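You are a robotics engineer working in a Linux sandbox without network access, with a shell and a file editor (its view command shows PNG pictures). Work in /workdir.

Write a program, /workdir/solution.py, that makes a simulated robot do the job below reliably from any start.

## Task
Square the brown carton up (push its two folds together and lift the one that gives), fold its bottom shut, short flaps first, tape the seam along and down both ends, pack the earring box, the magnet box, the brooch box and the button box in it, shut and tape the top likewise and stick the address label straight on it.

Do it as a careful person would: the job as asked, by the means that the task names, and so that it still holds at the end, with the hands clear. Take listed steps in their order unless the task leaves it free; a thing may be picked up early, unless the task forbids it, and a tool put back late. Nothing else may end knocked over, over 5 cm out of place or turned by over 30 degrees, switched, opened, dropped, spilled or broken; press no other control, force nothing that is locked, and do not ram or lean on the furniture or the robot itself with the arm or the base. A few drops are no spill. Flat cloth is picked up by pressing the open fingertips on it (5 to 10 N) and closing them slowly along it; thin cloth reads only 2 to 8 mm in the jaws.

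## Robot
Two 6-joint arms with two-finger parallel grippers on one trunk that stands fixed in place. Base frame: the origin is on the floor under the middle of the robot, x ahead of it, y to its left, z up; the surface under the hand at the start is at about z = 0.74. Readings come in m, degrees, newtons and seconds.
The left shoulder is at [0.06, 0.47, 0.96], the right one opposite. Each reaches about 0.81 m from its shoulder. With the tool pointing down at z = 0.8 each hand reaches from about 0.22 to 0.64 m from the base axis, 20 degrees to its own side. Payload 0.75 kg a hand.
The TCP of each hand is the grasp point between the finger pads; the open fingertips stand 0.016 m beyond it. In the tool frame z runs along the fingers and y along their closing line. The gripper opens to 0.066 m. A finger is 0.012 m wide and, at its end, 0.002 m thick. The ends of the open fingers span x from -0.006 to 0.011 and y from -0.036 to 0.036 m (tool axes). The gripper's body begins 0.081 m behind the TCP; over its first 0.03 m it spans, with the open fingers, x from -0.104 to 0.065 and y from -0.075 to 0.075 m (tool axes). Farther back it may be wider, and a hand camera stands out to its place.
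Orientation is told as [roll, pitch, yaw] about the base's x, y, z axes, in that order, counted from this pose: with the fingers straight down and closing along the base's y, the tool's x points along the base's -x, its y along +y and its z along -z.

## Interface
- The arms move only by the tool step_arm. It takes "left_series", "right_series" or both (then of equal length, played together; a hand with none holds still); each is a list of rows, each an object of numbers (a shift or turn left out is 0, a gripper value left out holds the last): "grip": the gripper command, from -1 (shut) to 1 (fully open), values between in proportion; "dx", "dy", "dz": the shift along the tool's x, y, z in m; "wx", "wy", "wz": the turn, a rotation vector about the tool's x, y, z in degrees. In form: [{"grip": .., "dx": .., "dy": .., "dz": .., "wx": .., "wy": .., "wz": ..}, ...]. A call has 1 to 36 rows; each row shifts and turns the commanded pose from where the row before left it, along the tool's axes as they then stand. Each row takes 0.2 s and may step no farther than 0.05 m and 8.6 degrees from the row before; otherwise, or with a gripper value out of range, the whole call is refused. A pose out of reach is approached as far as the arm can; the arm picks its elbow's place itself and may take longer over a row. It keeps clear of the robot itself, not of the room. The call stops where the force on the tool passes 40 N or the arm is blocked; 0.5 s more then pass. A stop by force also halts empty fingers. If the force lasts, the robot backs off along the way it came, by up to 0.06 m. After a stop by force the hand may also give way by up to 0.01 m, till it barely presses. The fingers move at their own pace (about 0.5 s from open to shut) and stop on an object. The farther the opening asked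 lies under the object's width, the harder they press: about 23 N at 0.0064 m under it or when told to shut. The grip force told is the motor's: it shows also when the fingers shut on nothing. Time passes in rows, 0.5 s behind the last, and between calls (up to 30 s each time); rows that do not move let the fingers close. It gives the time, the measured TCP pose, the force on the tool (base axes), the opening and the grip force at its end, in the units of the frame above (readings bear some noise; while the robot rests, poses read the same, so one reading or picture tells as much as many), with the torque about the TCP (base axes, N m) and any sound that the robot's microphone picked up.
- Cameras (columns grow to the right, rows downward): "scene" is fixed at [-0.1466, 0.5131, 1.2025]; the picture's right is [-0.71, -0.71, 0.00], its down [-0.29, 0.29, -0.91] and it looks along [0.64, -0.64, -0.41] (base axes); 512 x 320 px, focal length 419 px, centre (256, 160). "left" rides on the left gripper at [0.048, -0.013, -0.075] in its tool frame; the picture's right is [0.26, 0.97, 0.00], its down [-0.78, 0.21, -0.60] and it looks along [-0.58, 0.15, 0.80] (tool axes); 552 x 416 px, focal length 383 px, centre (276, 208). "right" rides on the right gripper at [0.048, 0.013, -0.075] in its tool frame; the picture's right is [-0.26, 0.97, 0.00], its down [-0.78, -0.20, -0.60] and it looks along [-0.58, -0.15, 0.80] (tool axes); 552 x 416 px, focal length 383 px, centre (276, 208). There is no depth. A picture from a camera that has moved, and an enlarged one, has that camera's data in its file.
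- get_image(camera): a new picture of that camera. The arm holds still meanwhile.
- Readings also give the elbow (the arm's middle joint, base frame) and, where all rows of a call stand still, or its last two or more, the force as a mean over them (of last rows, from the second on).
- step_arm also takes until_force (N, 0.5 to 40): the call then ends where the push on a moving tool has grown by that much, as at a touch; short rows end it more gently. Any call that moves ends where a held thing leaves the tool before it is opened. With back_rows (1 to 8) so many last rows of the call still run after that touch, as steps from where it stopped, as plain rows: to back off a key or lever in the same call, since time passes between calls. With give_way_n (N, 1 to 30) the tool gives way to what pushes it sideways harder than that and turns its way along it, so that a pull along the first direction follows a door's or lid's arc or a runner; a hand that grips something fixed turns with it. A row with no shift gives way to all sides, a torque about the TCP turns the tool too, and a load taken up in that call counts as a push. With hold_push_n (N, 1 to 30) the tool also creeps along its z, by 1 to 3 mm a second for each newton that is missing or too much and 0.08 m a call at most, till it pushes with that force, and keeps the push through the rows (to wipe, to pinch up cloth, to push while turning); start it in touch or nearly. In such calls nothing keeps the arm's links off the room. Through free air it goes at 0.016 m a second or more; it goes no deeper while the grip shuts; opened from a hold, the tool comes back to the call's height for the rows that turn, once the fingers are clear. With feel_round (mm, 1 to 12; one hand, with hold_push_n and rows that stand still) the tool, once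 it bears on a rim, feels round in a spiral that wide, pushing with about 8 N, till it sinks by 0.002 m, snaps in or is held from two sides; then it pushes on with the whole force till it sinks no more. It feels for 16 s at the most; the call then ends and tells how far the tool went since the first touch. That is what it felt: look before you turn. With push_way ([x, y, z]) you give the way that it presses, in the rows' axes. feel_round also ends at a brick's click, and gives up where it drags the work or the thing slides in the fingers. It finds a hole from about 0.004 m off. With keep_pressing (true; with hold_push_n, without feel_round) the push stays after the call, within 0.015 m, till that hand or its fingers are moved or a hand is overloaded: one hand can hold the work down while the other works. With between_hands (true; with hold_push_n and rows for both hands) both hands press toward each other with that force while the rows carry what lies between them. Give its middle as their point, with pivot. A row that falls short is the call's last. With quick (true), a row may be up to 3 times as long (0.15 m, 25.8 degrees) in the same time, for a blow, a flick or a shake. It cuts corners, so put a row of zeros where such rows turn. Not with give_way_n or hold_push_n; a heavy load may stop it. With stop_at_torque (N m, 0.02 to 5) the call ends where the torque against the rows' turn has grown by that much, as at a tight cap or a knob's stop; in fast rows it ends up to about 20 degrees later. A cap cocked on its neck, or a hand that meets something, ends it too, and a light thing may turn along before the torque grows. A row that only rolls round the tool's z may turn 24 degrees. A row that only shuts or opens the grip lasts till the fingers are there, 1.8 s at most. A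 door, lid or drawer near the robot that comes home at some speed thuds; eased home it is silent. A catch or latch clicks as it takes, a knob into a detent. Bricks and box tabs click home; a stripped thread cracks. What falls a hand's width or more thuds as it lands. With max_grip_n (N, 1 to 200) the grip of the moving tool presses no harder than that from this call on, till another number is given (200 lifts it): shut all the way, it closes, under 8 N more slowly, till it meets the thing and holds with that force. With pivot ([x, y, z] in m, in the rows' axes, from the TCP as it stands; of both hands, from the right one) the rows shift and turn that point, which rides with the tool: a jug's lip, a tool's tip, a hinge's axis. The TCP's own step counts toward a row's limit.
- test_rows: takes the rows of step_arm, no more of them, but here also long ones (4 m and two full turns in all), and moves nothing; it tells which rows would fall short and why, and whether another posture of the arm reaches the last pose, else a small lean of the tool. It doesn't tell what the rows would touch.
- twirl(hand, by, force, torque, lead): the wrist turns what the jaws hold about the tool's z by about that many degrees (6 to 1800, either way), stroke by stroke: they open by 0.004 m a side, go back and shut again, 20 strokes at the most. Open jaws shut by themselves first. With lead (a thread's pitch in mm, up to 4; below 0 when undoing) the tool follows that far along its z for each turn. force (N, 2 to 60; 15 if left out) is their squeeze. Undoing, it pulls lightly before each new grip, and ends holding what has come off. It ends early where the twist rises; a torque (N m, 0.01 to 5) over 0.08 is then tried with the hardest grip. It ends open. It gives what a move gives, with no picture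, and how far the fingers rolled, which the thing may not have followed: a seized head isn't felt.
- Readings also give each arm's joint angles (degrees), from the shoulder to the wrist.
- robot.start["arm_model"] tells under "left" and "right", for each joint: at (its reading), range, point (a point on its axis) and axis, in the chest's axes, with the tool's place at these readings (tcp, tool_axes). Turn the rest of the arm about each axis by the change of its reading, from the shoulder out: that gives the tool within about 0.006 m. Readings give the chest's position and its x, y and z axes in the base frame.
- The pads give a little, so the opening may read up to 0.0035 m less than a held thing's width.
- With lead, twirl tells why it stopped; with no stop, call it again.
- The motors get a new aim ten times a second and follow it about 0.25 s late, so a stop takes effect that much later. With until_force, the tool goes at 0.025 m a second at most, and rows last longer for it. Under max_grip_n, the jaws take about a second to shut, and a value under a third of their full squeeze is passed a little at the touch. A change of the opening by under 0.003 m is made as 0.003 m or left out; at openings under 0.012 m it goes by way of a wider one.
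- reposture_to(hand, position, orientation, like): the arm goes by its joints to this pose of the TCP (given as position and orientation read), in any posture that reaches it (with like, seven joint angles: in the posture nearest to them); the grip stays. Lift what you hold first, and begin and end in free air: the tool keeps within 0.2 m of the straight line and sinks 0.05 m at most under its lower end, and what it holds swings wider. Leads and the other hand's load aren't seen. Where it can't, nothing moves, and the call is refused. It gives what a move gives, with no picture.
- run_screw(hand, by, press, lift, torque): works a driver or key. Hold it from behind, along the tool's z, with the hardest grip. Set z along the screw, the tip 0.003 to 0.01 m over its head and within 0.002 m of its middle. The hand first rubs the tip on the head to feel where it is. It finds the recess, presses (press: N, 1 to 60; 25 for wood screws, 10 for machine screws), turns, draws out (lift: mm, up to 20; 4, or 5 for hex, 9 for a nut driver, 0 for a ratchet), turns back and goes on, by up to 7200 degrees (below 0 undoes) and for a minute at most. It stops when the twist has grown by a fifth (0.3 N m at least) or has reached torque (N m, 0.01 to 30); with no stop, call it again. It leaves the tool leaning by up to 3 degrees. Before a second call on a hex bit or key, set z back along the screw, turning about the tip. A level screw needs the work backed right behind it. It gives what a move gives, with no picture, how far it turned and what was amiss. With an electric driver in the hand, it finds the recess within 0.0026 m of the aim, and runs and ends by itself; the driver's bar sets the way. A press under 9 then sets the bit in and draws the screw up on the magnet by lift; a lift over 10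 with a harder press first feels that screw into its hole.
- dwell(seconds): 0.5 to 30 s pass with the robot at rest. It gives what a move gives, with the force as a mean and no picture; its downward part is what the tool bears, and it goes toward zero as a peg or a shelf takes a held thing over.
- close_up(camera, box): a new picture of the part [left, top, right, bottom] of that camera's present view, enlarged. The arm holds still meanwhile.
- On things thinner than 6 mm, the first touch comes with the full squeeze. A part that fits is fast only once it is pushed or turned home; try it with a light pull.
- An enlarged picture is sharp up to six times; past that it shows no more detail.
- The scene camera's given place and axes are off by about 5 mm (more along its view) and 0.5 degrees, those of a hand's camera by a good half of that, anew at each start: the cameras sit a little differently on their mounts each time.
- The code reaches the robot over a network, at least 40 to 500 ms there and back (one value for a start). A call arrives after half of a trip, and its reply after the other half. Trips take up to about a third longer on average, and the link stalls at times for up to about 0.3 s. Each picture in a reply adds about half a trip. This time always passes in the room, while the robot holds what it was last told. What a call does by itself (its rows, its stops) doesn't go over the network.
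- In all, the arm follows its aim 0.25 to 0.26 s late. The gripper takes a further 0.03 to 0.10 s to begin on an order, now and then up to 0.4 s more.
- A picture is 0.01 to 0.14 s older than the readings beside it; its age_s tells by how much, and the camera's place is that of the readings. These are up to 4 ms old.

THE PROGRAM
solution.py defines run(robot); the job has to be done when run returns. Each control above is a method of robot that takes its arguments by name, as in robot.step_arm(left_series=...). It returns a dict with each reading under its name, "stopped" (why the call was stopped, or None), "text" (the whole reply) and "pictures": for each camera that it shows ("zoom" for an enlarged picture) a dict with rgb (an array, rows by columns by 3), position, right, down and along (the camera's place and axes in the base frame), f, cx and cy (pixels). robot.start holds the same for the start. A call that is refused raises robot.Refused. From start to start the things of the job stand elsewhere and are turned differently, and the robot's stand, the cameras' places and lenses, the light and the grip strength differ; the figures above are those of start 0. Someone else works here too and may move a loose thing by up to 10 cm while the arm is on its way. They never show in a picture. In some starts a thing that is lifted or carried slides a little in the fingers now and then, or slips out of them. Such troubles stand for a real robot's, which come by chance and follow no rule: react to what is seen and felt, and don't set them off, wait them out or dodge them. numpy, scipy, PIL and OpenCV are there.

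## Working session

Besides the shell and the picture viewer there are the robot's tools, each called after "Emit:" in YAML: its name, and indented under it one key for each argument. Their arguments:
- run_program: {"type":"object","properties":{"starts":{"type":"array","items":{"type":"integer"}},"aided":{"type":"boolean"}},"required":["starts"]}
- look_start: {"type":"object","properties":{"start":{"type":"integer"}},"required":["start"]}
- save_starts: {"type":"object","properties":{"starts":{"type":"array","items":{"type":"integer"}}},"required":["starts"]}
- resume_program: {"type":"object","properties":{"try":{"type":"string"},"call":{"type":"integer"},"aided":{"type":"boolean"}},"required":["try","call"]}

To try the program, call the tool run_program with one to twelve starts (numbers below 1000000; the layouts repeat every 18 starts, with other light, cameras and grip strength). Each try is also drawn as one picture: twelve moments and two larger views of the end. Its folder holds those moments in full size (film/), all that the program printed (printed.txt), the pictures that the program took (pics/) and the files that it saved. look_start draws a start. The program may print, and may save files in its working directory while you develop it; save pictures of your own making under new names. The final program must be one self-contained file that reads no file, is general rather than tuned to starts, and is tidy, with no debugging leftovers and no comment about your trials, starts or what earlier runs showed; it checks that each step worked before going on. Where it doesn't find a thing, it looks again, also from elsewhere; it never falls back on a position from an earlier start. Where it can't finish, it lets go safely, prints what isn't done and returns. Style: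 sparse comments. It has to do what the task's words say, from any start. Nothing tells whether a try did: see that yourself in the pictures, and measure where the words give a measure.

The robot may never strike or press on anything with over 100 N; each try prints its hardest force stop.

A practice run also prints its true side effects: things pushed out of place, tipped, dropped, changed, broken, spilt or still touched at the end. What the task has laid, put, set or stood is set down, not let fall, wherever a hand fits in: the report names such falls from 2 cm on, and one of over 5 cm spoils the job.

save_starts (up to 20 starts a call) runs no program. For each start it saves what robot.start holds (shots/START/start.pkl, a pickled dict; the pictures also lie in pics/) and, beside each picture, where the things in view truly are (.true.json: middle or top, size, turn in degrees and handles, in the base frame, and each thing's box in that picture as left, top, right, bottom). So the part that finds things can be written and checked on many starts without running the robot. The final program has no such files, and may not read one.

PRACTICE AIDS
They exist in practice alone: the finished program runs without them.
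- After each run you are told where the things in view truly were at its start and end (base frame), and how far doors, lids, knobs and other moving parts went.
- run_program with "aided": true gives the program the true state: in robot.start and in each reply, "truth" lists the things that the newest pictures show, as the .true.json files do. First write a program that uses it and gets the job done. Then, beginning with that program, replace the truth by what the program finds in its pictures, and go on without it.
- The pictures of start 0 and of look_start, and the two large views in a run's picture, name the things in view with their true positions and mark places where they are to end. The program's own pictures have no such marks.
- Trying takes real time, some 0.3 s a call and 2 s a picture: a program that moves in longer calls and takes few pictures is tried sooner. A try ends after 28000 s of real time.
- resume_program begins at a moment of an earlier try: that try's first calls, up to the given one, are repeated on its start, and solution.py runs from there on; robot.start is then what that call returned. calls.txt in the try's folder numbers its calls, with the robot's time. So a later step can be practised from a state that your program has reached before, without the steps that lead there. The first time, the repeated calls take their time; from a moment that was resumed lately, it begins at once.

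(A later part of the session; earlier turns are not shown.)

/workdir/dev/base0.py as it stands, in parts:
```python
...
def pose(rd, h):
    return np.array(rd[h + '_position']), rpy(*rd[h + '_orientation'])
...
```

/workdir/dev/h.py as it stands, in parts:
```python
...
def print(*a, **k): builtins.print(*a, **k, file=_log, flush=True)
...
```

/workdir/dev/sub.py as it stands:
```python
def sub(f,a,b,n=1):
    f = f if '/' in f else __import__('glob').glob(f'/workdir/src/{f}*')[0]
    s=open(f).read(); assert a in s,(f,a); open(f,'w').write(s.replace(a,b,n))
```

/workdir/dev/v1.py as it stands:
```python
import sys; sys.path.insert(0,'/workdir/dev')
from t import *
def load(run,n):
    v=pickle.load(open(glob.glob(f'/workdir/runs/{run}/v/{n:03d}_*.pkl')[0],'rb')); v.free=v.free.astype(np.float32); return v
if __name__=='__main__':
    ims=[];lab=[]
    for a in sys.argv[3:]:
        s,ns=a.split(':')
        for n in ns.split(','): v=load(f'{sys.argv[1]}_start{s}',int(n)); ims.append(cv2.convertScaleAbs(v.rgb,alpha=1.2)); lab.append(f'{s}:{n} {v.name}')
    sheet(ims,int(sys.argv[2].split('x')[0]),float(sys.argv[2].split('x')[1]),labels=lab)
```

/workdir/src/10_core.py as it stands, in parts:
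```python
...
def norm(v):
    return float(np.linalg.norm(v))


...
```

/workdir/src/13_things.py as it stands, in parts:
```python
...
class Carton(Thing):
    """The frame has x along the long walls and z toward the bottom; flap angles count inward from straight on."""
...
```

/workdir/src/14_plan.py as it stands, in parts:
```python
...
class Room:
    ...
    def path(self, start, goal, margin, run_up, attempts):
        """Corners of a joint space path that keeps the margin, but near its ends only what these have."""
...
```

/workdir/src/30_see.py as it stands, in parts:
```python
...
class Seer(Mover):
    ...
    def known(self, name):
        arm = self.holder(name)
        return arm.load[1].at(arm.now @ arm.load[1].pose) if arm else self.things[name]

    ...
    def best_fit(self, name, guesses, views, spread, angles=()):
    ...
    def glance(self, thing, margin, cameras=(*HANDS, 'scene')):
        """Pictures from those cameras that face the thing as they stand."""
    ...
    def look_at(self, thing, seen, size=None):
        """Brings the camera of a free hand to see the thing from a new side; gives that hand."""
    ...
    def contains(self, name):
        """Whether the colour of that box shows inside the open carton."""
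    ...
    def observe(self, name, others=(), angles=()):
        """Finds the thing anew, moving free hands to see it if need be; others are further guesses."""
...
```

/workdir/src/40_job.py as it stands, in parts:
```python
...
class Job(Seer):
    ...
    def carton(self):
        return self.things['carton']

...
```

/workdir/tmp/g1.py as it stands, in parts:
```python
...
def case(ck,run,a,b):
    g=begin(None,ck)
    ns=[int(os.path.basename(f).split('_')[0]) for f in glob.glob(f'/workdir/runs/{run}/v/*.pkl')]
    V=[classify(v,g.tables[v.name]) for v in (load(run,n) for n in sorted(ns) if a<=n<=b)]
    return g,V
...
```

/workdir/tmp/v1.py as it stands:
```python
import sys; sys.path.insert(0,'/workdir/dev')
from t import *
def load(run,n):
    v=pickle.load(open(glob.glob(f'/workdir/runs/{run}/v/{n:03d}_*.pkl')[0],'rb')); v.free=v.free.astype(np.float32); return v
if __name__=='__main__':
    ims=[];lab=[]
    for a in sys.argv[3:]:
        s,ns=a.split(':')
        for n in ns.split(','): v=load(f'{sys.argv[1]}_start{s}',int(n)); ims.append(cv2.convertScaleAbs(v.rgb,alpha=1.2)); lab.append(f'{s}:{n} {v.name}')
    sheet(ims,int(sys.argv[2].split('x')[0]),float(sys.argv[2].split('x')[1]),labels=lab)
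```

```bash
cd /workdir && cat src/40_job.py
```

```text
# ---------------------------------------------------------------- the job

TIP = vec(0.003, 0, 0.016)


def with_point(R, point, at):
    """The tool pose with axes R that puts its own point at the given place."""
    return Pose(at - R @ point, R)


class Job(Seer):
    def __init__(self, robot):
        super().__init__(robot)
        self.steadied = self.unrolling = False
        self.stacks = {1: 0.0, -1: 0.0}

    @property
    def carton(self):
        return self.things['carton']

    def reach(self, name, way, options, what, gap=None, touch=(), instead=dict, **more):
        """Brings the hands to the start of the best way and looks again, till the thing is where it was planned for."""
        self.review()
        for attempt in range(4):
            choices = self.enter(way, options, what, gap, (name, *touch), instead(), **more)
            ways = self.unmoved(name) and way(*choices)
            if ways:
                self.move(**{h: poses[0] for h, poses in ways.items()}, rest=1)
                self.settle(*ways)
                return choices
            self.follow(name)
        raise Trouble(f'the {name} does not stay in place')

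    def along(self, ways, part, **options):
        return self.move(**{h: poses[part] for h, poses in ways.items()}, **options)

    def room_for(self, *placings, name='carton'):
        others = Solid([b for other, t in self.things.items() if other not in (name, 'table') for b in t.blocks()])
        return others.distance(np.vstack([thing.outline() for thing in placings])).min()

    # ------------------------------------------------------------ moving the carton

    @staticmethod
    def clasp(carton, arm, roll, slant, swing):
        """The fingertips bear on an end wall, so that the wrist has room for a quarter turn."""
        R = spin(0, swing - (roll + carton.roll) / 2) @ spin(1, arm.side * (slant - 90)) @ spin(2, 90 - 90 * arm.side) @ DOWN
        return [carton.middle @ with_point(R, TIP * [-1, 1, 1], vec(-arm.side * (Carton.END + out), 0, -0.022 * (roll == -180)))
                for out in (0.025, -0.007)]

    @staticmethod
    def cage(carton, arm, diagonal, lean, azimuth, flip):
        """The open fingers have an upright edge of the carton between them."""
        out = vec(-arm.side, diagonal * arm.side, 0)
        toward = spin(2, heading(out) + azimuth * diagonal) @ Y
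        R = turn(lean * toward) @ spin(2, heading(out) + flip) @ DOWN
        tips = np.array([[(x, y, 0.016) for x in (-0.004, 0.01)] for y in (-0.033, 0.033)]) @ R.T
        inmost = (tips * out).min(1).max(0)
        on = carton.lid @ Pose(out * (vec(Carton.END, Carton.SIDE, 0) - inmost) - Z * (0.018 + tips[..., 2].max()), R)
        hand = np.delete(arm.hand(0.066), [17, 18, 21, 22], 0)
        if (Solid(carton.blocks()).distance(on @ hand[:, :3]) - hand[:, 3] * np.where(np.arange(len(hand)) < 17, 1.2, 0.5)).min() > 0:
            return [on + carton.lid.R @ out * 0.022, on]

    def carry_plan(self, get_carton, places, roll):
        """Way and options for both hands to roll the carton by a quarter turn, or to slide it."""
        rolling = roll != get_carton().roll

        @cache
        def route(carton, place):
            stops = [carton.resting(*s) for s in np.linspace((*carton.middle.p[:2], carton.yaw, carton.roll), (*place, roll), 9)]
            poses = [s.middle + 0.015 * rolling * Z for s in stops] + [stops[-1].middle - 0.003 * rolling * Z]
            return [pose @ stops[0].middle.inv for pose in poses] if self.room_for(*stops[1:]) > min(0.01, self.room_for(carton)) else None

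        @cache
        def holds(carton, grip):
            return [(self.clasp if rolling else self.cage)(carton, arm, *grip) for arm in self.arms.values()]

        def way(place, grip):
            moves, both = route(get_carton(), place), holds(get_carton(), grip)
            if moves and all(both):
                return {hand: [off, on] + [move @ on for move in moves] + [moves[-1] @ off] for hand, (off, on) in zip(HANDS, both)}

        grips = ([(abs(swing) / 150 + (slant - 10) / 60, (roll, slant, swing)) for slant in (10, 16) for swing in (0, -15, 15)]
                 if rolling else [(abs(grip[1] - 32) / 200 + abs(grip[2] - 30) / 200, grip)
                                  for grip in product((1, -1), (20, 32, 44, 56), (15, 30, 40), (0, 180))])
        return way, [(cost + more, tuple(place), grip) for cost, *place in places for more, grip in grips]

    def carry(self, places, roll):
        way, options = self.carry_plan(lambda: self.carton, places, roll)
        place, grip = self.reach('carton', way, options, 'move the carton', 0.066, instead=lambda: {'carton': None})
        ways, before = way(place, grip), self.carton
        self.along(ways, np.s_[1:2], step=0.008, rest=1)
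        self.along(ways, np.s_[2:-1], step=0.014, twist=4, rest=2)
        self.along(ways, np.s_[-1:], step=0.008, rest=1)
        self.things['carton'] = before.resting(*place, roll)
        self.observe('carton', [before.resting(*place, before.roll)])

    def can_carry(self, carton, places, roll, least):
        return self.choose(*self.carry_plan(lambda: carton, places, roll), 0.066, ['carton'], {'carton': None}, enough=0, least=least)

    def bring(self, roll, places, near=0.015):
        """Carries the carton till it stands at one of the places (cost, x, y, yaw), rolled as asked."""
        for attempt in range(7):
            carton = self.carton
            if carton.roll == roll and any(norm(carton.middle.p[:2] - (x, y)) < near and abs(carton.yaw - yaw) < 350 * near
                                           for cost, x, y, yaw in places if cost < 0.1 + attempt):
                return
            square_on = abs(carton.yaw + 90) < 30 or carton.roll == 90
            to = carton.roll + int(np.clip(roll - carton.roll, -90, 90)) * square_on
            if self.can_carry(carton, places, to, 0.15 * (attempt < 2 and carton.roll == 90)):
                self.carry(places, to)
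            elif carton.roll % 180 == 0:
                self.carry([(cost + abs(y - carton.middle.p[1]), x, y, yaw) for y in (-0.08, -0.03) for cost, x, y, yaw in self.bench(y)], carton.roll)
            else:
                self.draw_near(places, to)
        raise Trouble('the carton cannot be brought into place')

    def draw_near(self, places, roll):
        """One hand drags the lying carton to where both can take it."""
        carton = self.carton
        shifts = sorted(np.array(list(product(np.arange(-0.1, 0.07, 0.02), np.arange(-0.09, 0.16, 0.03), [0]))), key=norm)
        for least, shift in product((0.4, 0.1), shifts):
            there = carton.at(carton.pose + shift)
            if (norm(shift) > 0.01 and there.middle.p[0] > self.edge + 0.08 and self.drag_way(0, shift)
                    and self.can_carry(there, places[:1] + places[9:10], roll, least)):
                return self.drag(shift)
        raise Trouble('there is no room to take the carton')

    def bench(self, y=-0.03):
        return [(abs(dx) * 5 + abs(dy) * 3 + abs(turned) / 100, self.depth + dx, y + dy, turned - 88)
                for dx, dy, turned in product((0, -0.02, 0.02), (0, -0.025, 0.025), (0, 10))]

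    # ------------------------------------------------------------ flaps

    def short_flaps(self, most):
        def tip(arm, side, aside, angle, off):
            lid, a, lean = self.carton.lid, np.radians(angle), np.interp(angle, (90, 135, 170), (30, 15, -3))
            R = spin(1, -arm.side * lean) @ spin(0, 15 * side) @ spin(2, 90 * side) @ DOWN
            u = 0.1065 - 0.04 * np.sin(a) + off * np.cos(a)
            return lid @ with_point(R, TIP, vec(-arm.side * u, side * aside, 0.04 * np.cos(a) + off * np.sin(a) - 0.0045))

        def way(side, aside):
            first = min(self.carton.upper[1::2].min() - 10, 60)
            steps = [(first, 0.02)] + [(a, 0.004) for a in np.linspace(first, most, 14)] + [(a, 0.008) for a in np.linspace(most, 60, 8)]
            return {h: [tip(arm, side, aside, *step) for step in steps] for h, arm in self.arms.items()}

        options = [(abs(aside - 0.025) * 10, side, aside) for side in (1, -1) for aside in (0.025, 0.015)]
        ways = way(*self.reach('carton', way, options, 'fold the short flaps', 0.0,
                               instead=lambda: {'carton': self.carton.folded(1, most)}))
        self.along(ways, np.s_[1:15], step=0.012, rest=1)
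        self.call('dwell', seconds=4)
        self.along(ways, np.s_[15:], step=0.015, rest=1)
        self.things['carton'] = self.carton.folded(1, most - 70)
        self.observe('carton', angles=self.carton.upper_index[1::2])

    def long_flaps(self, to):
        """Folds both long flaps to that angle, below 0 outward; spread ones are raised by their edges, between open jaws."""
        face, gap = np.sign(to), 0.04 * (0 < to < 90)

        def tips(arm, side, lean, apart):
            first, R = self.carton.long_flap(side * arm.side), spin(1, -arm.side * lean) @ spin(2, 90 - 90 * arm.side) @ DOWN
            steps = [(first, 0.018)] + [(a, 0.004) for a in np.linspace(first, to, 10)] + [(to, -0.006)]
            for angle, off in steps + [(a, 0.01) for a in np.linspace(to, to - face * 50, 4)]:
                sin, cos, off = np.sin(np.radians(angle)), np.cos(np.radians(angle)), face * off
                if gap:
                    v, z = 0.0785 - gap / 2 - sin * (0.076 if sin < 0 else 0.058) + off, 0.056 * cos
                else:
                    v, z = 0.0765 - 0.06 * sin + (off + face * 0.006) * cos, 0.06 * cos + off * sin
                yield self.carton.lid @ with_point(R, vec(0.009, 0, 0.016), vec(-arm.side * apart, side * arm.side * v, z))

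        def way(*choices):
            ways = {hand: list(tips(arm, *choices)) for hand, arm in self.arms.items()}
            return {hand: [poses[0] + 0.03 * Z] + poses + [poses[-1] + 0.03 * Z] for hand, poses in ways.items()}

        options = [(abs(lean - 42) / 60 + (apart - 0.04) * 10, side, lean, apart)
                   for side, lean, apart in product((1, -1), (42, 34, 50), (0.04, 0.055))]
        ways = way(*self.reach('carton', way, options, 'fold the long flaps', gap,
                               instead=lambda: {'carton': self.carton.folded(0, to)}))
        self.along(ways, np.s_[1:13], step=0.01, rest=1)
        self.call('dwell', seconds=4)
        self.along(ways, np.s_[13:], step=0.012, rest=1)
        self.things['carton'] = self.carton.folded(0, to - face * 40)
        self.observe('carton', angles=self.carton.upper_index[::2])

    def shut(self, places):
        for most in (160, 166, 172):
            if self.carton.upper[1::2].min() < 82:
                if self.carton.upper[::2].max() > 15:
                    self.long_flaps(-60)
                self.bring(self.carton.roll, places, near=0.03)
                self.short_flaps(most)
            if self.carton.upper[1::2].min() > 82:
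                if self.carton.upper[::2].min() < -12:
                    self.long_flaps(35)
                self.long_flaps(90)
                if self.carton.upper[::2].min() > 30:
                    return
        raise Trouble('the flaps do not fold')

    # ------------------------------------------------------------ boxes

    def box_way(self, name, hand):
        def way(turned, askew, tilt, sway, off):
            box = self.things[name]
            pose = (box.pose @ Pose(0 * Z, spin(2, turned)) @ Pose((off, 0, max(box.size[2] - 0.008, 0.022)), spin(2, askew))
                    @ Pose(0 * Z, spin(0, sway) @ spin(1, -tilt) @ DOWN))
            return {hand: [pose - 0.04 * pose.R[:, 2] + 0.02 * Z, pose, pose + 0.04 * Z]}
        return way

    def box_grips(self, name, packing=False):
        length = self.things[name].size[0]
        ways = product(range(0, 360, 90 if length < 0.055 else 180), *(((0,), (22, 26), (0,), (0,)) if packing else
                       ((0, 15, -15), (22, 10, 0, 35, -15, 46, -30, -42), (0, 13, -13), (0, length / 2 - 0.017, 0.017 - length / 2))))
        return [(abs(tilt - 22) / 300 + abs(sway) / 60 + abs(askew) / 60 + 0.12 * bool(off), turned, askew, tilt, sway, off)
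                for turned, askew, tilt, sway, off in ways]

    def can_take(self, name, hand, packing=False, instead=None, least=0.1):
        return self.choose(self.box_way(name, hand), self.box_grips(name, packing), 0.066, [name, 'table', 'beyond'], instead, enough=0, least=least)

    def take_box(self, name, hand, packing=False):
        way = self.box_way(name, hand)
        for attempt in range(4):
            grip = self.reach(name, way, self.box_grips(name, packing), f'pick the {name} up', 0.066, ['table', 'beyond'])
            (_, on, above), box = way(*grip)[hand], self.things[name]
            self.move(**{hand: on}, step=0.012, rest=1)
            if abs(self.grip(hand, 0, rest=4, max_grip_n=14) - box.size[1]) < 0.006:
                self.hold(hand, name, box.at(box.pose.about(on.p, grip[1] * Z)))
                self.move(**{hand: above}, step=0.015, rest=1)
                if self.holds(hand):
                    return
            self.let_go(hand, 0.066)
            self.move(**{hand: above}, step=0.015, rest=1)
            self.observe(name)
        raise Trouble(f'the {name} cannot be picked up')

    def holds(self, hand):
        return self.arms[hand].gap > 0.012

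    def let_go(self, hand, gap):
        arm = self.arms[hand]
        if arm.load:
            self.things[arm.load[0]] = self.known(arm.load[0])
        arm.load, arm.held, arm.weight = None, np.zeros((0, 4)), 0.0
        self.grip(hand, gap, rest=2)

    def box_grip(self, hand):
        """The tool in the frame of the box it holds, that frame turned so that x runs across the jaws."""
        grip = self.arms[hand].load[1].pose.inv
        return Pose(0 * Z, spin(2, -90 * round((heading(grip.R[:, 1]) - 90) / 90))) @ grip

    def set_down(self, hand, places, instead=None):
        """Sets the held box down at one of the places (cost, x, y), with room for fingers at it and its neighbours."""
        self.check_grip(self.arms[hand].load[0])
        name, box = self.arms[hand].load
        others = [t for other, t in {**self.things, **(instead or {})}.items() if other not in ('table', 'beyond')]
        solid = Solid([b for t in others for b in t.blocks()]
                      + [Block(t.pose, (-0.014, -0.047, 0), (0.014, 0.047, 0.02)) for t in others if isinstance(t, Box)])
        outline, grip = box.at(Pose(0 * Z)).blocks()[0].points(0.015), self.box_grip(hand)

        def way(x, y, yaw):
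            place = flat(x, y, yaw)
            points = place @ outline
            if points[:, 0].min() > self.edge and points[:, 1].max() < 0.355 and solid.distance(points).min() > 0.008:
                return {hand: [place @ grip + Z * up for up in (0.05, -0.002)]}

        options = [(cost + 0.03 * (yaw % 90 > 0), x, y, yaw) for cost, x, y in places for yaw in range(0, 360, 30)]
        above, on = way(*self.enter(way, options, f'put the {name} aside', None, ['table', 'beyond'], instead, enough=0.3))[hand]
        self.settle(hand)
        self.move(**{hand: on}, step=0.01, rest=2)
        self.let_go(hand, 0.066)
        self.move(**{hand: above}, step=0.015, rest=1)
        self.observe(name)

    def put_by(self, hand):
        """The right hand puts its box within the left one's reach, the left hand out of the carton's way."""
        if hand == 'right':
            self.set_down(hand, [(np.hypot(x - 0.34, y - 0.02) * 3, x, y)
                                 for x, y in product(np.arange(0.29, 0.48, 0.02), np.arange(-0.08, 0.12, 0.02))])
        else:
            self.set_down(hand, [((0.33 - y) * 3 + abs(x - self.edge) * 0.3, x, y)
                                 for x, y in product(self.edge + np.arange(0.027, 0.3, 0.015), np.arange(0.2, 0.331, 0.016))],
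                          {'later': self.open_carton()})

    def park(self, name):
        for hand in ('right', 'left')[bool(self.can_take(name, 'left') or not self.can_take(name, 'right')):]:
            self.take_box(name, hand)
            self.put_by(hand)

    def pack(self, name):
        """Sets the box on the lower of two stacks, which stand in the middle to leave the short flaps room."""
        if not self.can_take(name, 'left', packing=True):
            self.park(name)
        self.take_box(name, 'left', packing=True)
        length, width, height = self.left.load[1].size
        side, under = min(self.stacks.items(), key=lambda stack: stack[1])

        def way():
            floor = self.carton.lid - Z * (2 * Carton.LID - Carton.BOARD - under)
            place = floor @ Pose(Y * side * (Carton.WIDE / 2 - length / 2 - 0.003), spin(2, side * 90))
            inward = floor.R[:, 1] * -side
            return {'left': [place @ self.box_grip('left') + inward * a + Z * up for a, up in
                             ((0.012, 0.16 - under), (0.012, 0.1 - under), (0.006, 0.07 - under), (0, 0.03), (0, -0.002))]}

        self.reach('carton', way, [(0,)], f'pack the {name}', touch=[*BOXES, 'table'])
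        self.check_grip(name)
        self.enter(way, [(0,)], f'pack the {name}', touch=[*BOXES, 'carton', 'table'])
        poses = way()['left']
        self.move(left=poses[1:], step=0.01, rest=2)
        self.let_go('left', width + 0.008)
        self.move(left=[poses[-1] + 0.03 * Z] + poses[-3::-1], step=0.015, rest=1)
        if self.find_box(name):
            self.stacks[side] += height

    def find_box(self, name):
        """Strikes the box off if it is in the carton, and tells so; else finds it outside."""
        if self.carton.roll == -180 and self.contains(name):
            return bool(self.things.pop(name))
        self.observe(name)
```

```bash
cd /workdir && sed -n 8,26p runs/081_start29/log.txt | cut -c1-190; echo ......; awk '/== fill/,/== shut2/' runs/081_start28/log.txt | cut -c1-200 | head -40
```

```text
   obs #56-57 brooch box [290,328,741] yaw 0 d1 a0.94/68 s1.1 err [-1,0,0] -0.5 0s
#58 pick the brooch box up: [180, 0, 22, -13, 0] {l: (20, 18)} 0s
   unm #60-61 brooch box [289,327,741] yaw 0 d1 a0.83/62 s1.3 err [-1,-1,1] -0.5 0s
   che #66-67 brooch box [286,334,779] yaw 1 d0 a0.57/43 s1.8 err [-1,6,0] 0s
#67 put the brooch box aside: [0.289, 0.328, 180] {l: (20, 20)} 0s
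   obs #72-73 brooch box [286,322,741] yaw -0 d6 a0.79/58 s1.7 err [-1,-2,1] -0.1 0s
#74 pick the brooch box up: [180, 0, 22, -13, 0] {l: (21, 20)} 0s
   unm #76-77 brooch box [286,322,741] yaw -0 d0 a0.82/61 s1.3 err [-1,-2,1] -0.2 0s
   che #82-83 brooch box [286,322,778] yaw -0 d1 a0.75/42 s1.3 err [-1,-1,1] 0s
#83 put the brooch box aside: [0.289, 0.328, 180] {l: (20, 18)} 0s
   STOP 89 stopped in row 1 (left hand): the force on the tool passed its limit at 48 N (the readings are from after the stop); the commanded pose is now the mea
TROUBLE 89 clear Trouble('a move stopped short: stopped in row 1 (left hand): the force on the tool passed its limit at 48 N (the readings are from after the stop); the commanded pose is now
      at clear_boxes > park > put_by > set_down > let_go > grip > play
MARK trouble1_29 call 89 081_start29
   obs #92-93 carton [422,-125,750] yaw -79 roll 90 [2,0,0,0,0,0,0,0,0] d3 a0.87/116 s1.8 err [1,-2,0] 0.5  0s
== clear 93 142.3 04:02
#94 pick the brooch box up: [0, 0, 0, 0, 0] {l: (35, 16)} 0s
   unm #97-98 brooch box [286,333,742] yaw -0 d4 a0.94/66 s1.0 err [-1,-1,1] -0.4 0s
   che #104-105 brooch box [288,335,780] yaw -1 d2 a0.91/49 s1.1 err [-1,-1,1] 0s
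......
== fill 597 1067.2 04:56
#598 move the carton: [(0.385, 0.04, -84), (1, 44, 40, 0)] {l: (14, 22), r: (39, 37)} 0s
   unm #602-604 carton [446,-55,790] yaw -89 roll -180 [90,90,90,90,90,-1,-1,54,0] d2 a0.87/137 s1.1 err [0,1,0] -0.1 [0,0,0,0,0,0,-2,52,-1] 0s
   obs #610-612 carton [385,39,791] yaw -83 roll 180 [90,90,90,90,90,-1,-2,54,6] d8 a0.82/112 s1.5 err [0,1,1] 0.2 [0,0,0,0,0,1,-3,52,4] 0s
#613 fold the long flaps: [1, 34, 0.055] {l: (24, 9), r: (35, 8)} 0s
   unm #621-623 carton [385,40,791] yaw -84 roll -180 [90,90,90,90,90,-1,-2,53,6] d2 a0.61/174 s1.6 err [0,1,0] -0.0 [1,0,0,0,0,1,-2,51,5] 0s
   obs #631-633 carton [396,47,791] yaw -101 roll -180 [90,90,90,90,90,-21,-3,-38,7] d43 a0.85/193 s1.6 err [0,0,0] 0.1 [0,0,0,0,0,0,-3,-1,6] 1s
#634 pick the earring box up: [0, 0, 22, 0, 0] {l: (16, 32)} 0s
   unm #637-639 earring box [541,218,740] yaw -89 d0 a0.94/58 s1.2 err [0,0,0] 0.5 0s
  WHY pack the earring box (0,) left m 17 [-54  49  73  22  43 -57] q5 43 (-14, 'carton', 25, '9/10') | m 6 [ -55   34   68 -163  -62  130] q5 43 (-14, 'carton', 25, '9/10')
TROUBLE 645 fill Trouble('no way to pack the earring box')
      at fill > pack > reach > enter
MARK trouble1_28 call 645 081_start28
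   obs #647-652 carton [395,47,791] yaw -101 roll -180 [89,90,90,90,90,-21,-1,-36,10] d4 a0.84/481 s1.5 err [0,1,0] 0.0 [0,0,0,0,0,0,0,1,9] 7s
   che #653-654 earring box [543,215,786] yaw -89 d2 a0.90/39 s1.2 err [0,-1,0] 0s
#654 put the earring box aside: [0.367, 0.248, 210] {l: (12, 10)} 0s
   obs #660-661 earring box [366,248,739] yaw -151 d1 a0.83/19 s1.8 err [0,0,0] -0.5 0s
== fill 661 1204.8 05:04
#662 move the carton: [(0.385, 0.04, -84), (-1, 56, 30, 180)] {l: (29, 17), r: (12, 24)} 0s
   unm #666-668 carton [396,49,791] yaw -101 roll -180 [90,90,90,90,90,-20,-2,-37,9] d4 a0.85/143 s1.3 err [0,2,0] 0.1 [1,0,0,0,0,1,-1,-1,8] 0s
   obs #669-671 carton [396,48,790] yaw -101 roll -180 [90,90,90,90,90,-19,-2,-36,4] d7 a0.85/147 s1.5 err [0,2,0] 0.2  0s
   follow('carton',) -> None #671
#671 move the carton: [(0.385, 0.04, -84), (-1, 56, 40, 180)] {l: (32, 20), r: (17, 24)} 0s
   unm #674-676 carton [396,49,790] yaw -101 roll -179 [90,90,90,90,90,-19,-2,-36,4] d1 a0.90/137 s1.4 err [0,2,0] 0.2  0s
   obs #683-685 carton [385,39,791] yaw -85 roll -180 [90,90,90,90,90,-18,-3,-30,3] d8 a0.83/209 s1.7 err [0,1,0] 0.1  0s
#686 fold the long flaps: [1, 34, 0.04] {l: (23, 9), r: (19, 12)} 0s
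   unm #691-693 carton [385,39,790] yaw -85 roll -180 [90,90,90,90,90,-20,-3,-30,3] d3 a0.90/249 s1.1 err [0,2,0] 0.1  0s
   obs #700-702 carton [388,39,791] yaw -86 roll -179 [90,90,90,90,90,-43,-4,-42,7] d13 a0.91/246 s1.5 err [0,1,0] 0.1 [1,0,0,0,0,-2,-4,1,6] 1s
#703 pick the earring box up: [180, 0, 22, 0, 0] {l: (39, 12)} 0s
   unm #706-708 earring box [366,249,740] yaw -151 d0 a0.85/23 s1.2 err [0,0,0] -0.4 0s
#715 pack the earring box: [] {l: (16, 7)} 0s
   unm #718-719 carton [388,38,791] yaw -86 roll -179 [90,90,90,90,90,-43,-4,-42,7] d1 a0.92/166 s1.1 err [0,1,0] 0.1 [1,0,0,0,0,-2,-4,1,6] 0s
   che #724-725 earring box [423,39,903] yaw -176 d2 a0.93/54 s1.2 err [1,1,-1] 0s
#725 pack the earring box: [] {l: (16, 6)} 0s
   contains('earring box',) -> True #734
#735 pick the magnet box up: [180, 0, 22, 0, 0] {l: (29, 4)} 0s
   unm #738-739 magnet box [335,328,739] yaw -179 d0 a0.87/27 s1.4 err [0,1,0] -0.3 0s
#745 pack the magnet box: [] {l: (8, 10)} 0s
   unm #748-749 carton [388,38,791] yaw -86 roll -179 [90,90,90,90,90,-43,-4,-42,7] d1 a0.93/164 s1.6 err [0,0,0] 0.1 [1,0,0,0,0,-2,-4,1,6] 0s
   che #754-755 magnet box [365,36,898] yaw 4 d7 a0.73/54 s1.1 err [-1,0,0] 0s
```

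```bash
cd /workdir && python3 - <<'EOF'
import re,glob
for f in sorted(glob.glob('runs/081_start*/log.txt')):
    step=''; out=[]
    for l in open(f):
        if l.startswith('=='): step=l.split()[1]
        m=re.search(r'(obs|unm) #(\d+)-(\d+) carton .*?\[(-?\d+(?:,-?\d+){8})\] .* a(\S+) .*err \S+ \S+ \[(.*?)\]',l)
        if m:
            e=[int(x) for x in m[6].split(',')]; a=[int(x) for x in m[4].split(',')]; k=max(range(9),key=lambda i:abs(e[i]))
            if abs(e[k])>14 and not (a[k]>=70 and a[k]-e[k]>=70): out.append(f'{step}:{m[1][0]}{m[2]} k{k} {a[k]}/{a[k]-e[k]}')
    print(f[14:16],'; '.join(out))
EOF
awk '/== fill/,/== shut2/' runs/081_start26/log.txt | grep -v "^   \(unm\|che\)" | cut -c1-150 | head -60
```

```text
18 
21 
22 
24 
25 
26 seal2:o845 k8 15/90; seal2:u898 k8 14/90
27 
28 turn:o595 k7 54/2; fill:u602 k7 54/2; fill:o610 k7 54/2; fill:u621 k7 53/2
29 fill:o692 k7 -27/-42; seal2:o906 k7 -54/51; seal2:u942 k7 -54/51; seal2:o1167 k7 -52/90; seal2:u1188 k7 -52/90; seal2:o1271 k7 -56/90
31 
35 
== fill 426 816.9 04:43
#427 move the carton: [(0.385, 0.04, -84), (-1, 56, 40, 180)] {l: (31, 27), r: (11, 24)} 1s
   obs #439-441 carton [383,42,792] yaw -84 roll -179 [88,90,90,90,90,0,-1,2,0] d4 a0.91/225 s1.7 err [-1,2,0] -0.0  0s
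#442 fold the long flaps: [1, 34, 0.04] {l: (25, 11), r: (23, 11)} 0s
   obs #456-458 carton [385,39,792] yaw -86 roll -180 [89,90,90,90,90,-39,0,-39,2] d8 a0.85/246 s1.3 err [-2,0,0] -0.1  1s
#459 pick the earring box up: [0, 0, 22, 0, 0] {l: (28, 13)} 0s
#472 pack the earring box: [] {l: (17, 2)} 0s
#479 pack the earring box: [] {l: (17, 7)} 0s
   contains('earring box',) -> False #490
   obs #491-496 earring box [431,45,745] yaw 5 d3 a0.91/49 s1.4 err [0,-1,0] -0.4 1s
#497 pick the earring box up: [0, 0, 35, 0, 0.008] {l: (18, 2)} 2s
#508 put the earring box aside: [0.459, 0.328, 90] {l: (22, 14)} 0s
   obs #515-517 earring box [459,327,741] yaw 91 d1 a0.79/15 s2.5 err [0,-1,1] -0.1 0s
#518 pick the earring box up: [0, 0, 22, 0, 0] {l: (28, 13)} 0s
#528 pack the earring box: [] {l: (17, 2)} 0s
#538 pack the earring box: [] {l: (17, 7)} 0s
   contains('earring box',) -> False #549
   obs #550-555 earring box [432,43,745] yaw 5 d2 a0.91/49 s1.4 err [0,0,0] -0.2 1s
#556 pick the earring box up: [0, 0, 35, 0, 0.008] {l: (17, 2)} 2s
#567 put the earring box aside: [0.459, 0.328, 90] {l: (22, 15)} 0s
   obs #574-576 earring box [461,328,740] yaw 90 d1 a0.79/15 s2.5 err [1,0,0] -0.4 0s
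#577 pick the earring box up: [0, 0, 22, 0, 0] {l: (28, 14)} 0s
#587 pack the earring box: [] {l: (16, 4)} 0s
#595 pack the earring box: [] {l: (16, 5)} 0s
   contains('earring box',) -> True #605
#606 pick the magnet box up: [180, 0, 22, 0, 0] {l: (26, 16)} 0s
#616 pack the magnet box: [] {l: (8, 9)} 0s
#627 pack the magnet box: [] {l: (7, 7)} 0s
   contains('magnet box',) -> True #633
#634 pick the brooch box up: [0, 0, 22, 0, 0] {l: (8, 16)} 0s
#647 pack the brooch box: [] {l: (20, 15)} 0s
#656 pack the brooch box: [] {l: (20, 15)} 0s
   contains('brooch box',) -> True #662
#663 pick the button box up: [0, 0, 26, 0, 0] {l: (33, 22)} 0s
#675 pack the button box: [] {l: (9, 7)} 0s
#684 pack the button box: [] {l: (9, 5)} 0s
   contains('button box',) -> True #693
MARK fill_26 call 693 081_start26
== shut2 693 1297.5 05:11
```

```bash
cd /workdir && cat dev/sub.py && PYTHONPATH=dev python3 - <<'EOF'
from sub import sub
sub('30', """    LYING, HELD, UNMOVED = (0.02, 0.02, 0.0025, 0.8, 0.8, 12), (0.008, 0.002, 0.008, 1.2, 8, 1.2), (0.002, 0.002, 0.0015, 0.5, 0.5, 1)
""", """    UNMOVED, LYING = (0.002, 0.002, 0.0015, 0.5, 0.5, 1), (0.02, 0.02, 0.0025, 0.8, 0.8, 12)
    HELD, LOOSE = (0.008, 0.002, 0.008, 1.2, 8, 1.2), (0.015, 0.015, 0.015, 10, 10, 10)
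""")
sub('30', """            if views and not arm and (fit.agreement < 0.65 or not fit.sure):
""", """            if views and arm and fit.agreement < 0.65:
                fit = max(fit, self.best_fit(name, [fit.thing], views, self.LOOSE), key=lambda fit: fit.score)
            if views and not arm and (fit.agreement < 0.65 or not fit.sure):
""")
sub('30', """            if fit.blur < 0.0026 + 0.0004 * attempt and all(fit.doubt[6 + k] < 5 or attempt > 2 for k in angles):
""", """            surprise = np.abs(fit.thing.angles - thing.angles).max(initial=0) > 30 and attempt < 2
            if fit.blur < 0.0026 + 0.0004 * attempt and not surprise and all(fit.doubt[6 + k] < 5 or attempt > 2 for k in angles):
""")
sub('30', """            views += self.glance(aim, 0.15, self.look_at(aim, views, size=0.3 if attempt > 2 else None) + ['scene'] * (not arm))
""", """            cameras = self.look_at(aim, views, size=0.3 if attempt > 2 else None) + ['scene'] * (not arm)
            if attempt == 3 and fit.agreement < 0.55:
                views, cameras = [], (*HANDS, 'scene')
            views += self.glance(aim, 0.15, cameras)
""")
sub('40', """        if self.carton.roll == -180 and self.contains(name):
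            return bool(self.things.pop(name))
        self.observe(name)
""", """        if self.carton.roll != -180 or not self.contains(name):
            self.observe(name)
            if (np.abs(self.carton.lid.inv @ self.things[name].pose.p + Carton.LID * Z) > (0.09, 0.06, Carton.LID)).any():
                return False
        return bool(self.things.pop(name))
""")
sub('40', """for up in (0.05, -0.002)]}

        options = [(cost + 0.03 * (yaw % 90 > 0), x, y, yaw) for cost, x, y in places for yaw in range(0, 360, 30)]
""", """for up in (0.05, 0.0005)]}

        options = [(cost + 0.03 * (yaw % 90 > 0) + 0.2 * (norm(self.known(name).pose.p[:2] - (x, y)) < 0.02), x, y, yaw)
                   for cost, x, y in places for yaw in range(0, 360, 30)]
""")
EOF
cat > tmp/g2.py <<'EOF'
import sys; sys.path.insert(0,'/workdir/tmp')
from g1 import *
for ck,run,a,b in (('trouble1_35','081_start35',712,728),('trouble2_35','081_start35',856,872)):
    g,V=case(ck,run,a,b); gun=g.known('gun')
    for n in range(2,7):
        f=g.best_fit('gun',[gun],V[:n],g.HELD); a0=f.agreement
        if a0<0.65: f=max(f,g.best_fit('gun',[f.thing],V[:n],g.LOOSE),key=lambda f:f.score)
        t=[v.truth['red tape gun'] for v in V[:n] if 'red tape gun' in v.truth][-1]
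        print(n,round(a0,2),round(f.agreement,2),round(f.blur*1000,1),round((2.6+0.4*(n-2)),1),np.round((g.gauge.inv@f.thing.pose.p-t['centre'])*1000))
EOF
python3 tmp/g2.py; cat src/42_square.py
```

```text
def sub(f,a,b,n=1):
    f = f if '/' in f else __import__('glob').glob(f'/workdir/src/{f}*')[0]
    s=open(f).read(); assert a in s,(f,a); open(f,'w').write(s.replace(a,b,n))
2 0.4 0.78 10.3 2.6 [-4.  1. -0.]
3 0.68 0.68 4.3 3.0 [-2. -4. -2.]
4 0.47 0.66 2.9 3.4 [-1.  1. -3.]
5 0.47 0.57 2.8 3.8 [-1.  1. -5.]
6 0.38 0.52 inf 4.2 [-1.  3. -2.]
2 0.44 0.73 9.1 2.6 [-2.  8.  1.]
3 0.48 0.79 3.8 3.0 [-1.  1. -2.]
4 0.47 0.61 2.4 3.4 [-1.  4. -2.]
5 0.51 0.55 inf 3.8 [ 0.  5. -2.]
6 0.48 0.51 inf 4.2 [ 1.  5. -3.]

    # ------------------------------------------------------------ squaring up

    def feel_table(self, hand, pose):
        """How far above the pose the fingers stand when they touch the table."""
        self.press(hand, pose, -4 * Z, pose.p)
        return (self.arms[hand].now @ TIP - pose @ TIP)[2]

    def pin_way(self, carton, u, lean, level=0.0):
        """The left fingers pin the rim of the undermost flap, leaning away so that the flap above slides up past them."""
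        R = spin(2, lean / 3) @ spin(0, 28) @ spin(1, -lean) @ DOWN
        return {'left': [carton.ground @ with_point(R, vec(0.003 + 0.008 * np.sign(lean), -0.002, 0.016), vec(u, v, z + level))
                         for v, z in ((-0.129, 0.035), (-0.1305, 0), (-0.129, 0.0065), (-0.118, 0.0065))]}

    def scoop_way(self, carton, tilt, level=0.0):
        """A right finger slips under the fold that gives and lifts it."""
        def finger(u, z, angle=0):
            R = spin(2, 90) @ spin(0, np.interp(angle, (0, 45), (tilt, 55))) @ DOWN
            return carton.ground @ with_point(R, TIP - 0.034 * Y, vec(u, -0.028, z + level))

        arc = [finger(0.106 + 0.142 * np.cos(np.radians(a)), 0.003 + 0.142 * np.sin(np.radians(a)), a) for a in range(0, 46, 5)]
        return {'right': [finger(0.265, 0.035), finger(0.265, 0.0008), finger(0.263, 0.003)] + arc + arc[-2:2:-1] + [finger(0.275, 0.04, 10)]}

    def push_way(self, carton, azimuth, lean, level=(0, 0)):
        """The left fingers back one fold; the right ones push the other toward it and on past square."""
        ground = carton.ground
        R = spin(2, azimuth) @ spin(1, -lean) @ DOWN
        back = [ground @ with_point(R, TIP + 0.006 * X, vec(u, -0.025, z + level[0])) for u, z in ((-0.125, 0.04), (-0.12, 0.005), (-0.113, -0.001))]

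        def fold(angle):
            return vec(0.107 + 0.152 * np.cos(np.radians(angle)), -0.025, 0.006 + level[1] + 0.15 * np.sin(np.radians(angle)))

        def finger(side, at):
            return ground @ with_point(spin(2, 90) @ spin(0, 28) @ DOWN, TIP + side * 0.0225 * Y, at)

        outer = lambda a, ahead=0.006: finger(-1, fold(a) - ahead * unit(fold(a) - fold(0) + 0.364 * X) - (0.006, 0, 0.015))
        inner = lambda a, deep: finger(1, fold(a) + (max(a - 95, 0) * 0.0005 - 0.046, 0, -deep))
        first = max(carton.shear, 12)
        over = [inner(a, 0) for a in np.linspace(91, 135, 12)] + [inner(a, 0.002) for a in np.linspace(135, 80, 8)] + [inner(80, -0.045)]
        if first > 80:
            return {'right': [inner(first, -0.045), inner(first, 0.002)] + over}
        return {'left': back, 'right': [outer(first, -0.03) + 0.03 * Z, outer(first, -0.02)] + [outer(a) for a in np.linspace(first, 86, 14)] + over}

    PINS = [(abs(u + 0.01) * 5 + lean / 200, u, lean) for u in (-0.01, -0.04, 0.02) for lean in (0, 20, 35, 44)]
    SCOOPS = [(0, 42), (0.2, 34)]
    PUSHES = [(abs(azimuth) / 100 + (46 - lean) / 30, azimuth, lean) for azimuth in (0, 15, -15, 30) for lean in (46, 42)]

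    def squarable(self, carton, spare):
        stages = [(self.pin_way, self.PINS, 0.0), (self.scoop_way, self.SCOOPS, 0.066)] if carton.shear < 8 else []
        low = {'carton': carton.sheared(min(carton.shear, 12))}
        return (self.room_to_square(carton) > spare
                and all(self.choose(lambda *choices: way(carton, *choices), options, gap, ['carton', 'table'], low, enough=0, least=35 * spare)
                        for way, options, gap in stages + [(self.push_way, self.PUSHES, {'left': 0, 'right': 0.045})]))

    def room_to_square(self, carton):
        return self.room_for(carton.sheared(2), carton.sheared(135)) - 0.001

    def squaring_place(self, yaws, spare):
        """The nearest (x, y, yaw) with that much to spare, as far from the robot as is of use."""
        carton = self.carton
        x, y = carton.ground.p[:2]
        for to, yaw in sorted(product(np.arange(-0.21, 0, 0.015), yaws), key=lambda place: np.hypot(place[0] - y, (place[1] - carton.yaw) * 0.004)):
            out = next((out for out in np.arange(np.clip(x, 0.44, 0.45), 0.395, -0.0025)
                        if self.room_to_square(carton.laid(flat(out, to, yaw))) > spare), None)
            if out and self.squarable(carton.laid(flat(out, to, yaw)), spare):
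                return out, to, yaw

    def drag_way(self, start, shift, pivot=0.0, angle=0.0, lean=0.0):
        """The right fingertips drag the carton, as it would lie shifted by start; the left ones hold the point it turns about."""
        carton = self.carton
        ground, upright = carton.ground + start, carton.shear > 70
        stops = [ground.about(ground @ (pivot * X), Z * angle * s) + shift * s for s in np.linspace(0, 1, 7)]
        if self.room_for(*map(carton.laid, stops[::2])) < min(0.005 if angle else 0.002, self.room_for(carton) - 0.001) or upright and angle:
            return None
        at = vec(0, 0, 0.157) if upright else vec(0.19 if angle else 0.075, 0, 0.007)
        above = Z * (0.047 + 0.15 * np.sin(np.radians(carton.shear)) - at[2])
        tips = [stop @ with_point(spin(2, 90) @ DOWN, TIP, at) for stop in stops]
        ways = {'right': [tips[0] + above] + tips}
        if angle:
            pin = with_point(spin(2, -90) @ spin(1, -lean) @ DOWN, TIP + 0.006 * X, ground @ vec(pivot, 0, 0.007))
            ways['left'] = [pin + above, pin]
        return ways

    def drag(self, *move):
        upright = self.carton.shear > 70
        self.reach('carton', lambda: self.drag_way(0, *move), [(0,)], 'slide the carton', {'left': 0, 'right': 0.066}, ['table'],
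                   lambda: {'carton': self.carton if upright else self.carton.sheared(2)})
        ways, force = self.drag_way(0, *move), {'left': 5, 'right': 5 if upright else 8}
        beyond = {hand: self.press(hand, poses[1], -force[hand] * Z, poses[1].p) for hand, poses in ways.items()}
        tips = ways['right'][1:]
        end = self.right.now.p + tips[-1].p - tips[0].p
        push = force['right'] * (0.4 * unit(tips[-1].p - tips[-2].p + 1e-9) - Z)
        self.move(right=[self.right.bearing(tip - beyond['right'] * Z, push) for tip in tips[1:]], step=0.01, twist=3, rest=1)
        for attempt in range(2):
            short = np.clip(end - self.right.now.p, -0.01, 0.01) * (1, 1, 0)
            if norm(short) > 0.0015:
                self.move(right=self.right.goal + short, rest=1)
        carton = self.carton if upright else self.carton.sheared(min(self.carton.shear, 25))
        self.things['carton'] = carton.laid(tips[-1] @ tips[0].inv @ carton.ground)
        self.move(**{hand: self.arms[hand].now + (poses[0].p - poses[1].p) for hand, poses in ways.items()}, step=0.015, rest=1)
        self.observe('carton')

    def lay_out(self):
        """Brings the carton to where both hands have room to square it up."""
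        for attempt in range(14):
            carton = self.carton
            if self.squarable(carton, 0.004 * (attempt == 0 and carton.shear < 8)):
                return
            same, others = [carton.yaw], range(-113, -76, 4)
            searches = (same, 0.008), (same, 0.004), (others, 0.008), (same, 0.0025), (others, 0.004), (same, 0.001), (others, 0.001)
            goal = next(filter(None, (self.squaring_place(*search) for search in searches)), None)
            if goal is None:
                break
            shift, angle = np.r_[goal[:2] - carton.ground.p[:2], 0], goal[2] - carton.yaw
            turns = [(0.6 * (1 - share) + np.hypot(dx, dy) * 3 + 0.2 * bool(dx or dy), vec(dx, dy, 0), 0, pivot, angle * share, lean)
                     for dx, dy, share, pivot, lean in product((0, -0.02, 0.02, -0.045, 0.045), (0, 0.04, -0.04, 0.08), (1, 0.6, 0.3), (0.02, -0.07), (30, 46))]
            chosen = angle and self.choose(self.drag_way, turns, 0.0, ['carton', 'table'], enough=0.4, least=0.05)
            if chosen and not chosen[0][0].any():
                self.drag(*chosen[0][1:])
                continue
            shift = chosen[0][0] if chosen else shift
            slides = shift, shift * X, shift * Y, shift * Y - 0.015 * X, -0.02 * X, 0.02 * X
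            self.drag(next((slide for slide in slides if norm(slide) > min(0.005, norm(shift) / 2) and self.drag_way(0, slide)), shift))
        raise Trouble('there is no room to square the carton up')

    def lift_fold(self, level):
        def way(u, lean, tilt):
            return self.pin_way(self.carton, u, lean, level[0]) | self.scoop_way(self.carton, tilt, level[1])

        options = [(cost + more, u, lean, tilt) for cost, u, lean in self.PINS for more, tilt in self.SCOOPS]
        choices = self.reach('carton', way, options, 'lift a fold', {'left': 0, 'right': 0.066}, ['table'])
        for k, hand in enumerate(HANDS):
            level[k] += self.feel_table(hand, way(*choices)[hand][1])
        pin, scoop = way(*choices).values()
        self.move(left=pin[2] + 0.006 * Z, right=scoop[2] + 0.006 * Z)
        self.move(left=pin[2], right=scoop[2], rest=1)
        self.settle(*HANDS, within=0.001)
        self.move(left=pin[3], step=0.005, rest=1)
        self.press('left', pin[3] - 0.003 * Z, -9 * Z, pin[3] @ TIP)
        self.move(right=scoop[3], step=0.005, rest=1)
        self.move(right=scoop[4:], step=0.012, rest=1)
        self.move(left=[pin[2] + 0.008 * Z, pin[0]], rest=1)
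        self.things['carton'] = self.carton.sheared(15)

    def push_folds(self, level):
        way = lambda *choices: self.push_way(self.carton, *choices, level)
        ways = way(*self.reach('carton', way, self.PUSHES, 'push the folds together', {'left': 0, 'right': 0.045}, ['table'],
                               lambda: {'carton': self.carton.sheared(min(self.carton.shear, 12))}))
        back, push = ways.get('left'), ways['right']
        self.move(left=back and back[1:], right=[push[1]] * 2, step=0.01, rest=1)
        self.move(right=push[2:-20], step=0.015, rest=1)
        # Past square, only the friction under a firm downward push keeps the carton from sliding.
        tip = TIP + 0.0225 * Y
        beyond = self.press('right', push[-21], -14 * Z, push[-21] @ tip)
        self.things['carton'] = self.carton.sheared(91)
        if back:
            self.move(left=[back[1] + 0.01 * Z, back[0] - 0.12 * self.carton.pose.R[:, 0] + 0.02 * Z])
        self.move(right=[self.right.bearing(pose - beyond * Z, -force * Z, pose @ tip)
                         for pose, force in zip(push[-20:-9], np.interp(range(11), (4, 10), (14, 6)))], step=0.006, rest=1)
        self.call('dwell', seconds=5)
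        self.move(right=push[-9:], step=0.015, rest=1)
        self.things['carton'] = self.carton.sheared(88)

    def square(self):
        level = [0.0, 0.0]
        for attempt in range(9):
            if abs(self.carton.shear - 90) < 3 + attempt:
                return
            self.lay_out()
            (self.lift_fold if self.carton.shear < 8 else self.push_folds)(level)
            self.observe('carton')
        raise Trouble('the carton does not square up')
```

```bash
cd /workdir && time dev/all 2>&1 | tr '\n' ';' | cut -c1-1500
```

```text
0: == label 410 ok (43s);1: == seal2 325 no way to tape the seam (29s);       WHY tape the seam (0,) right m 16 [ 95  51  68 -68  85  47] q5 37 (1, 'robot', 24, '36/48') | m -74 [  95   51   68 -248  -85  227] q5 37 (1, 'robot', 24, '36/48');2: == seal2 312 no way to tape the seam (25s);       WHY tape the seam (0,) right m 16 [ 95  51  68 -68  85  47] q5 37 (1, 'robot', 24, '36/48') | m -75 [  95   51   68 -248  -85  227] q5 37 (1, 'robot', 24, '36/48');3: == seal2 327 no way to tape the seam (29s);       WHY tape the seam (0,) right m 16 [ 93  50  69 -69  83  47] q5 38 (1, 'robot', 24, '36/48') | m -77 [  93   50   69 -249  -83  227] q5 38 (1, 'robot', 24, '36/48');4: == label 401 ok (36s);5: == label 387 ok (38s);6: == label 411 ok (31s);7: == label 430 ok (42s);8: == label 377 ok (31s);9: == label 426 ok (47s);10: == label 425 ok (37s);11: == seal2 342 no way to tape the seam (15s);       WHY tape the seam (0,) right m 16 [ 95  51  68 -68  85  47] q5 37 (1, 'robot', 24, '36/48') | m -79 [  95   51   68 -248  -85  227] q5 37 (1, 'robot', 24, '36/48');12: == label 395 ok (29s);13: == label 394 ok (26s);14: == label 421 ok (38s);15: == label 384 ok (24s);16: == label 367 ok (25s);17: == label 402 ok (36s);
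real	5m4.046s
user	9m30.678s
sys	0m5.332s
```

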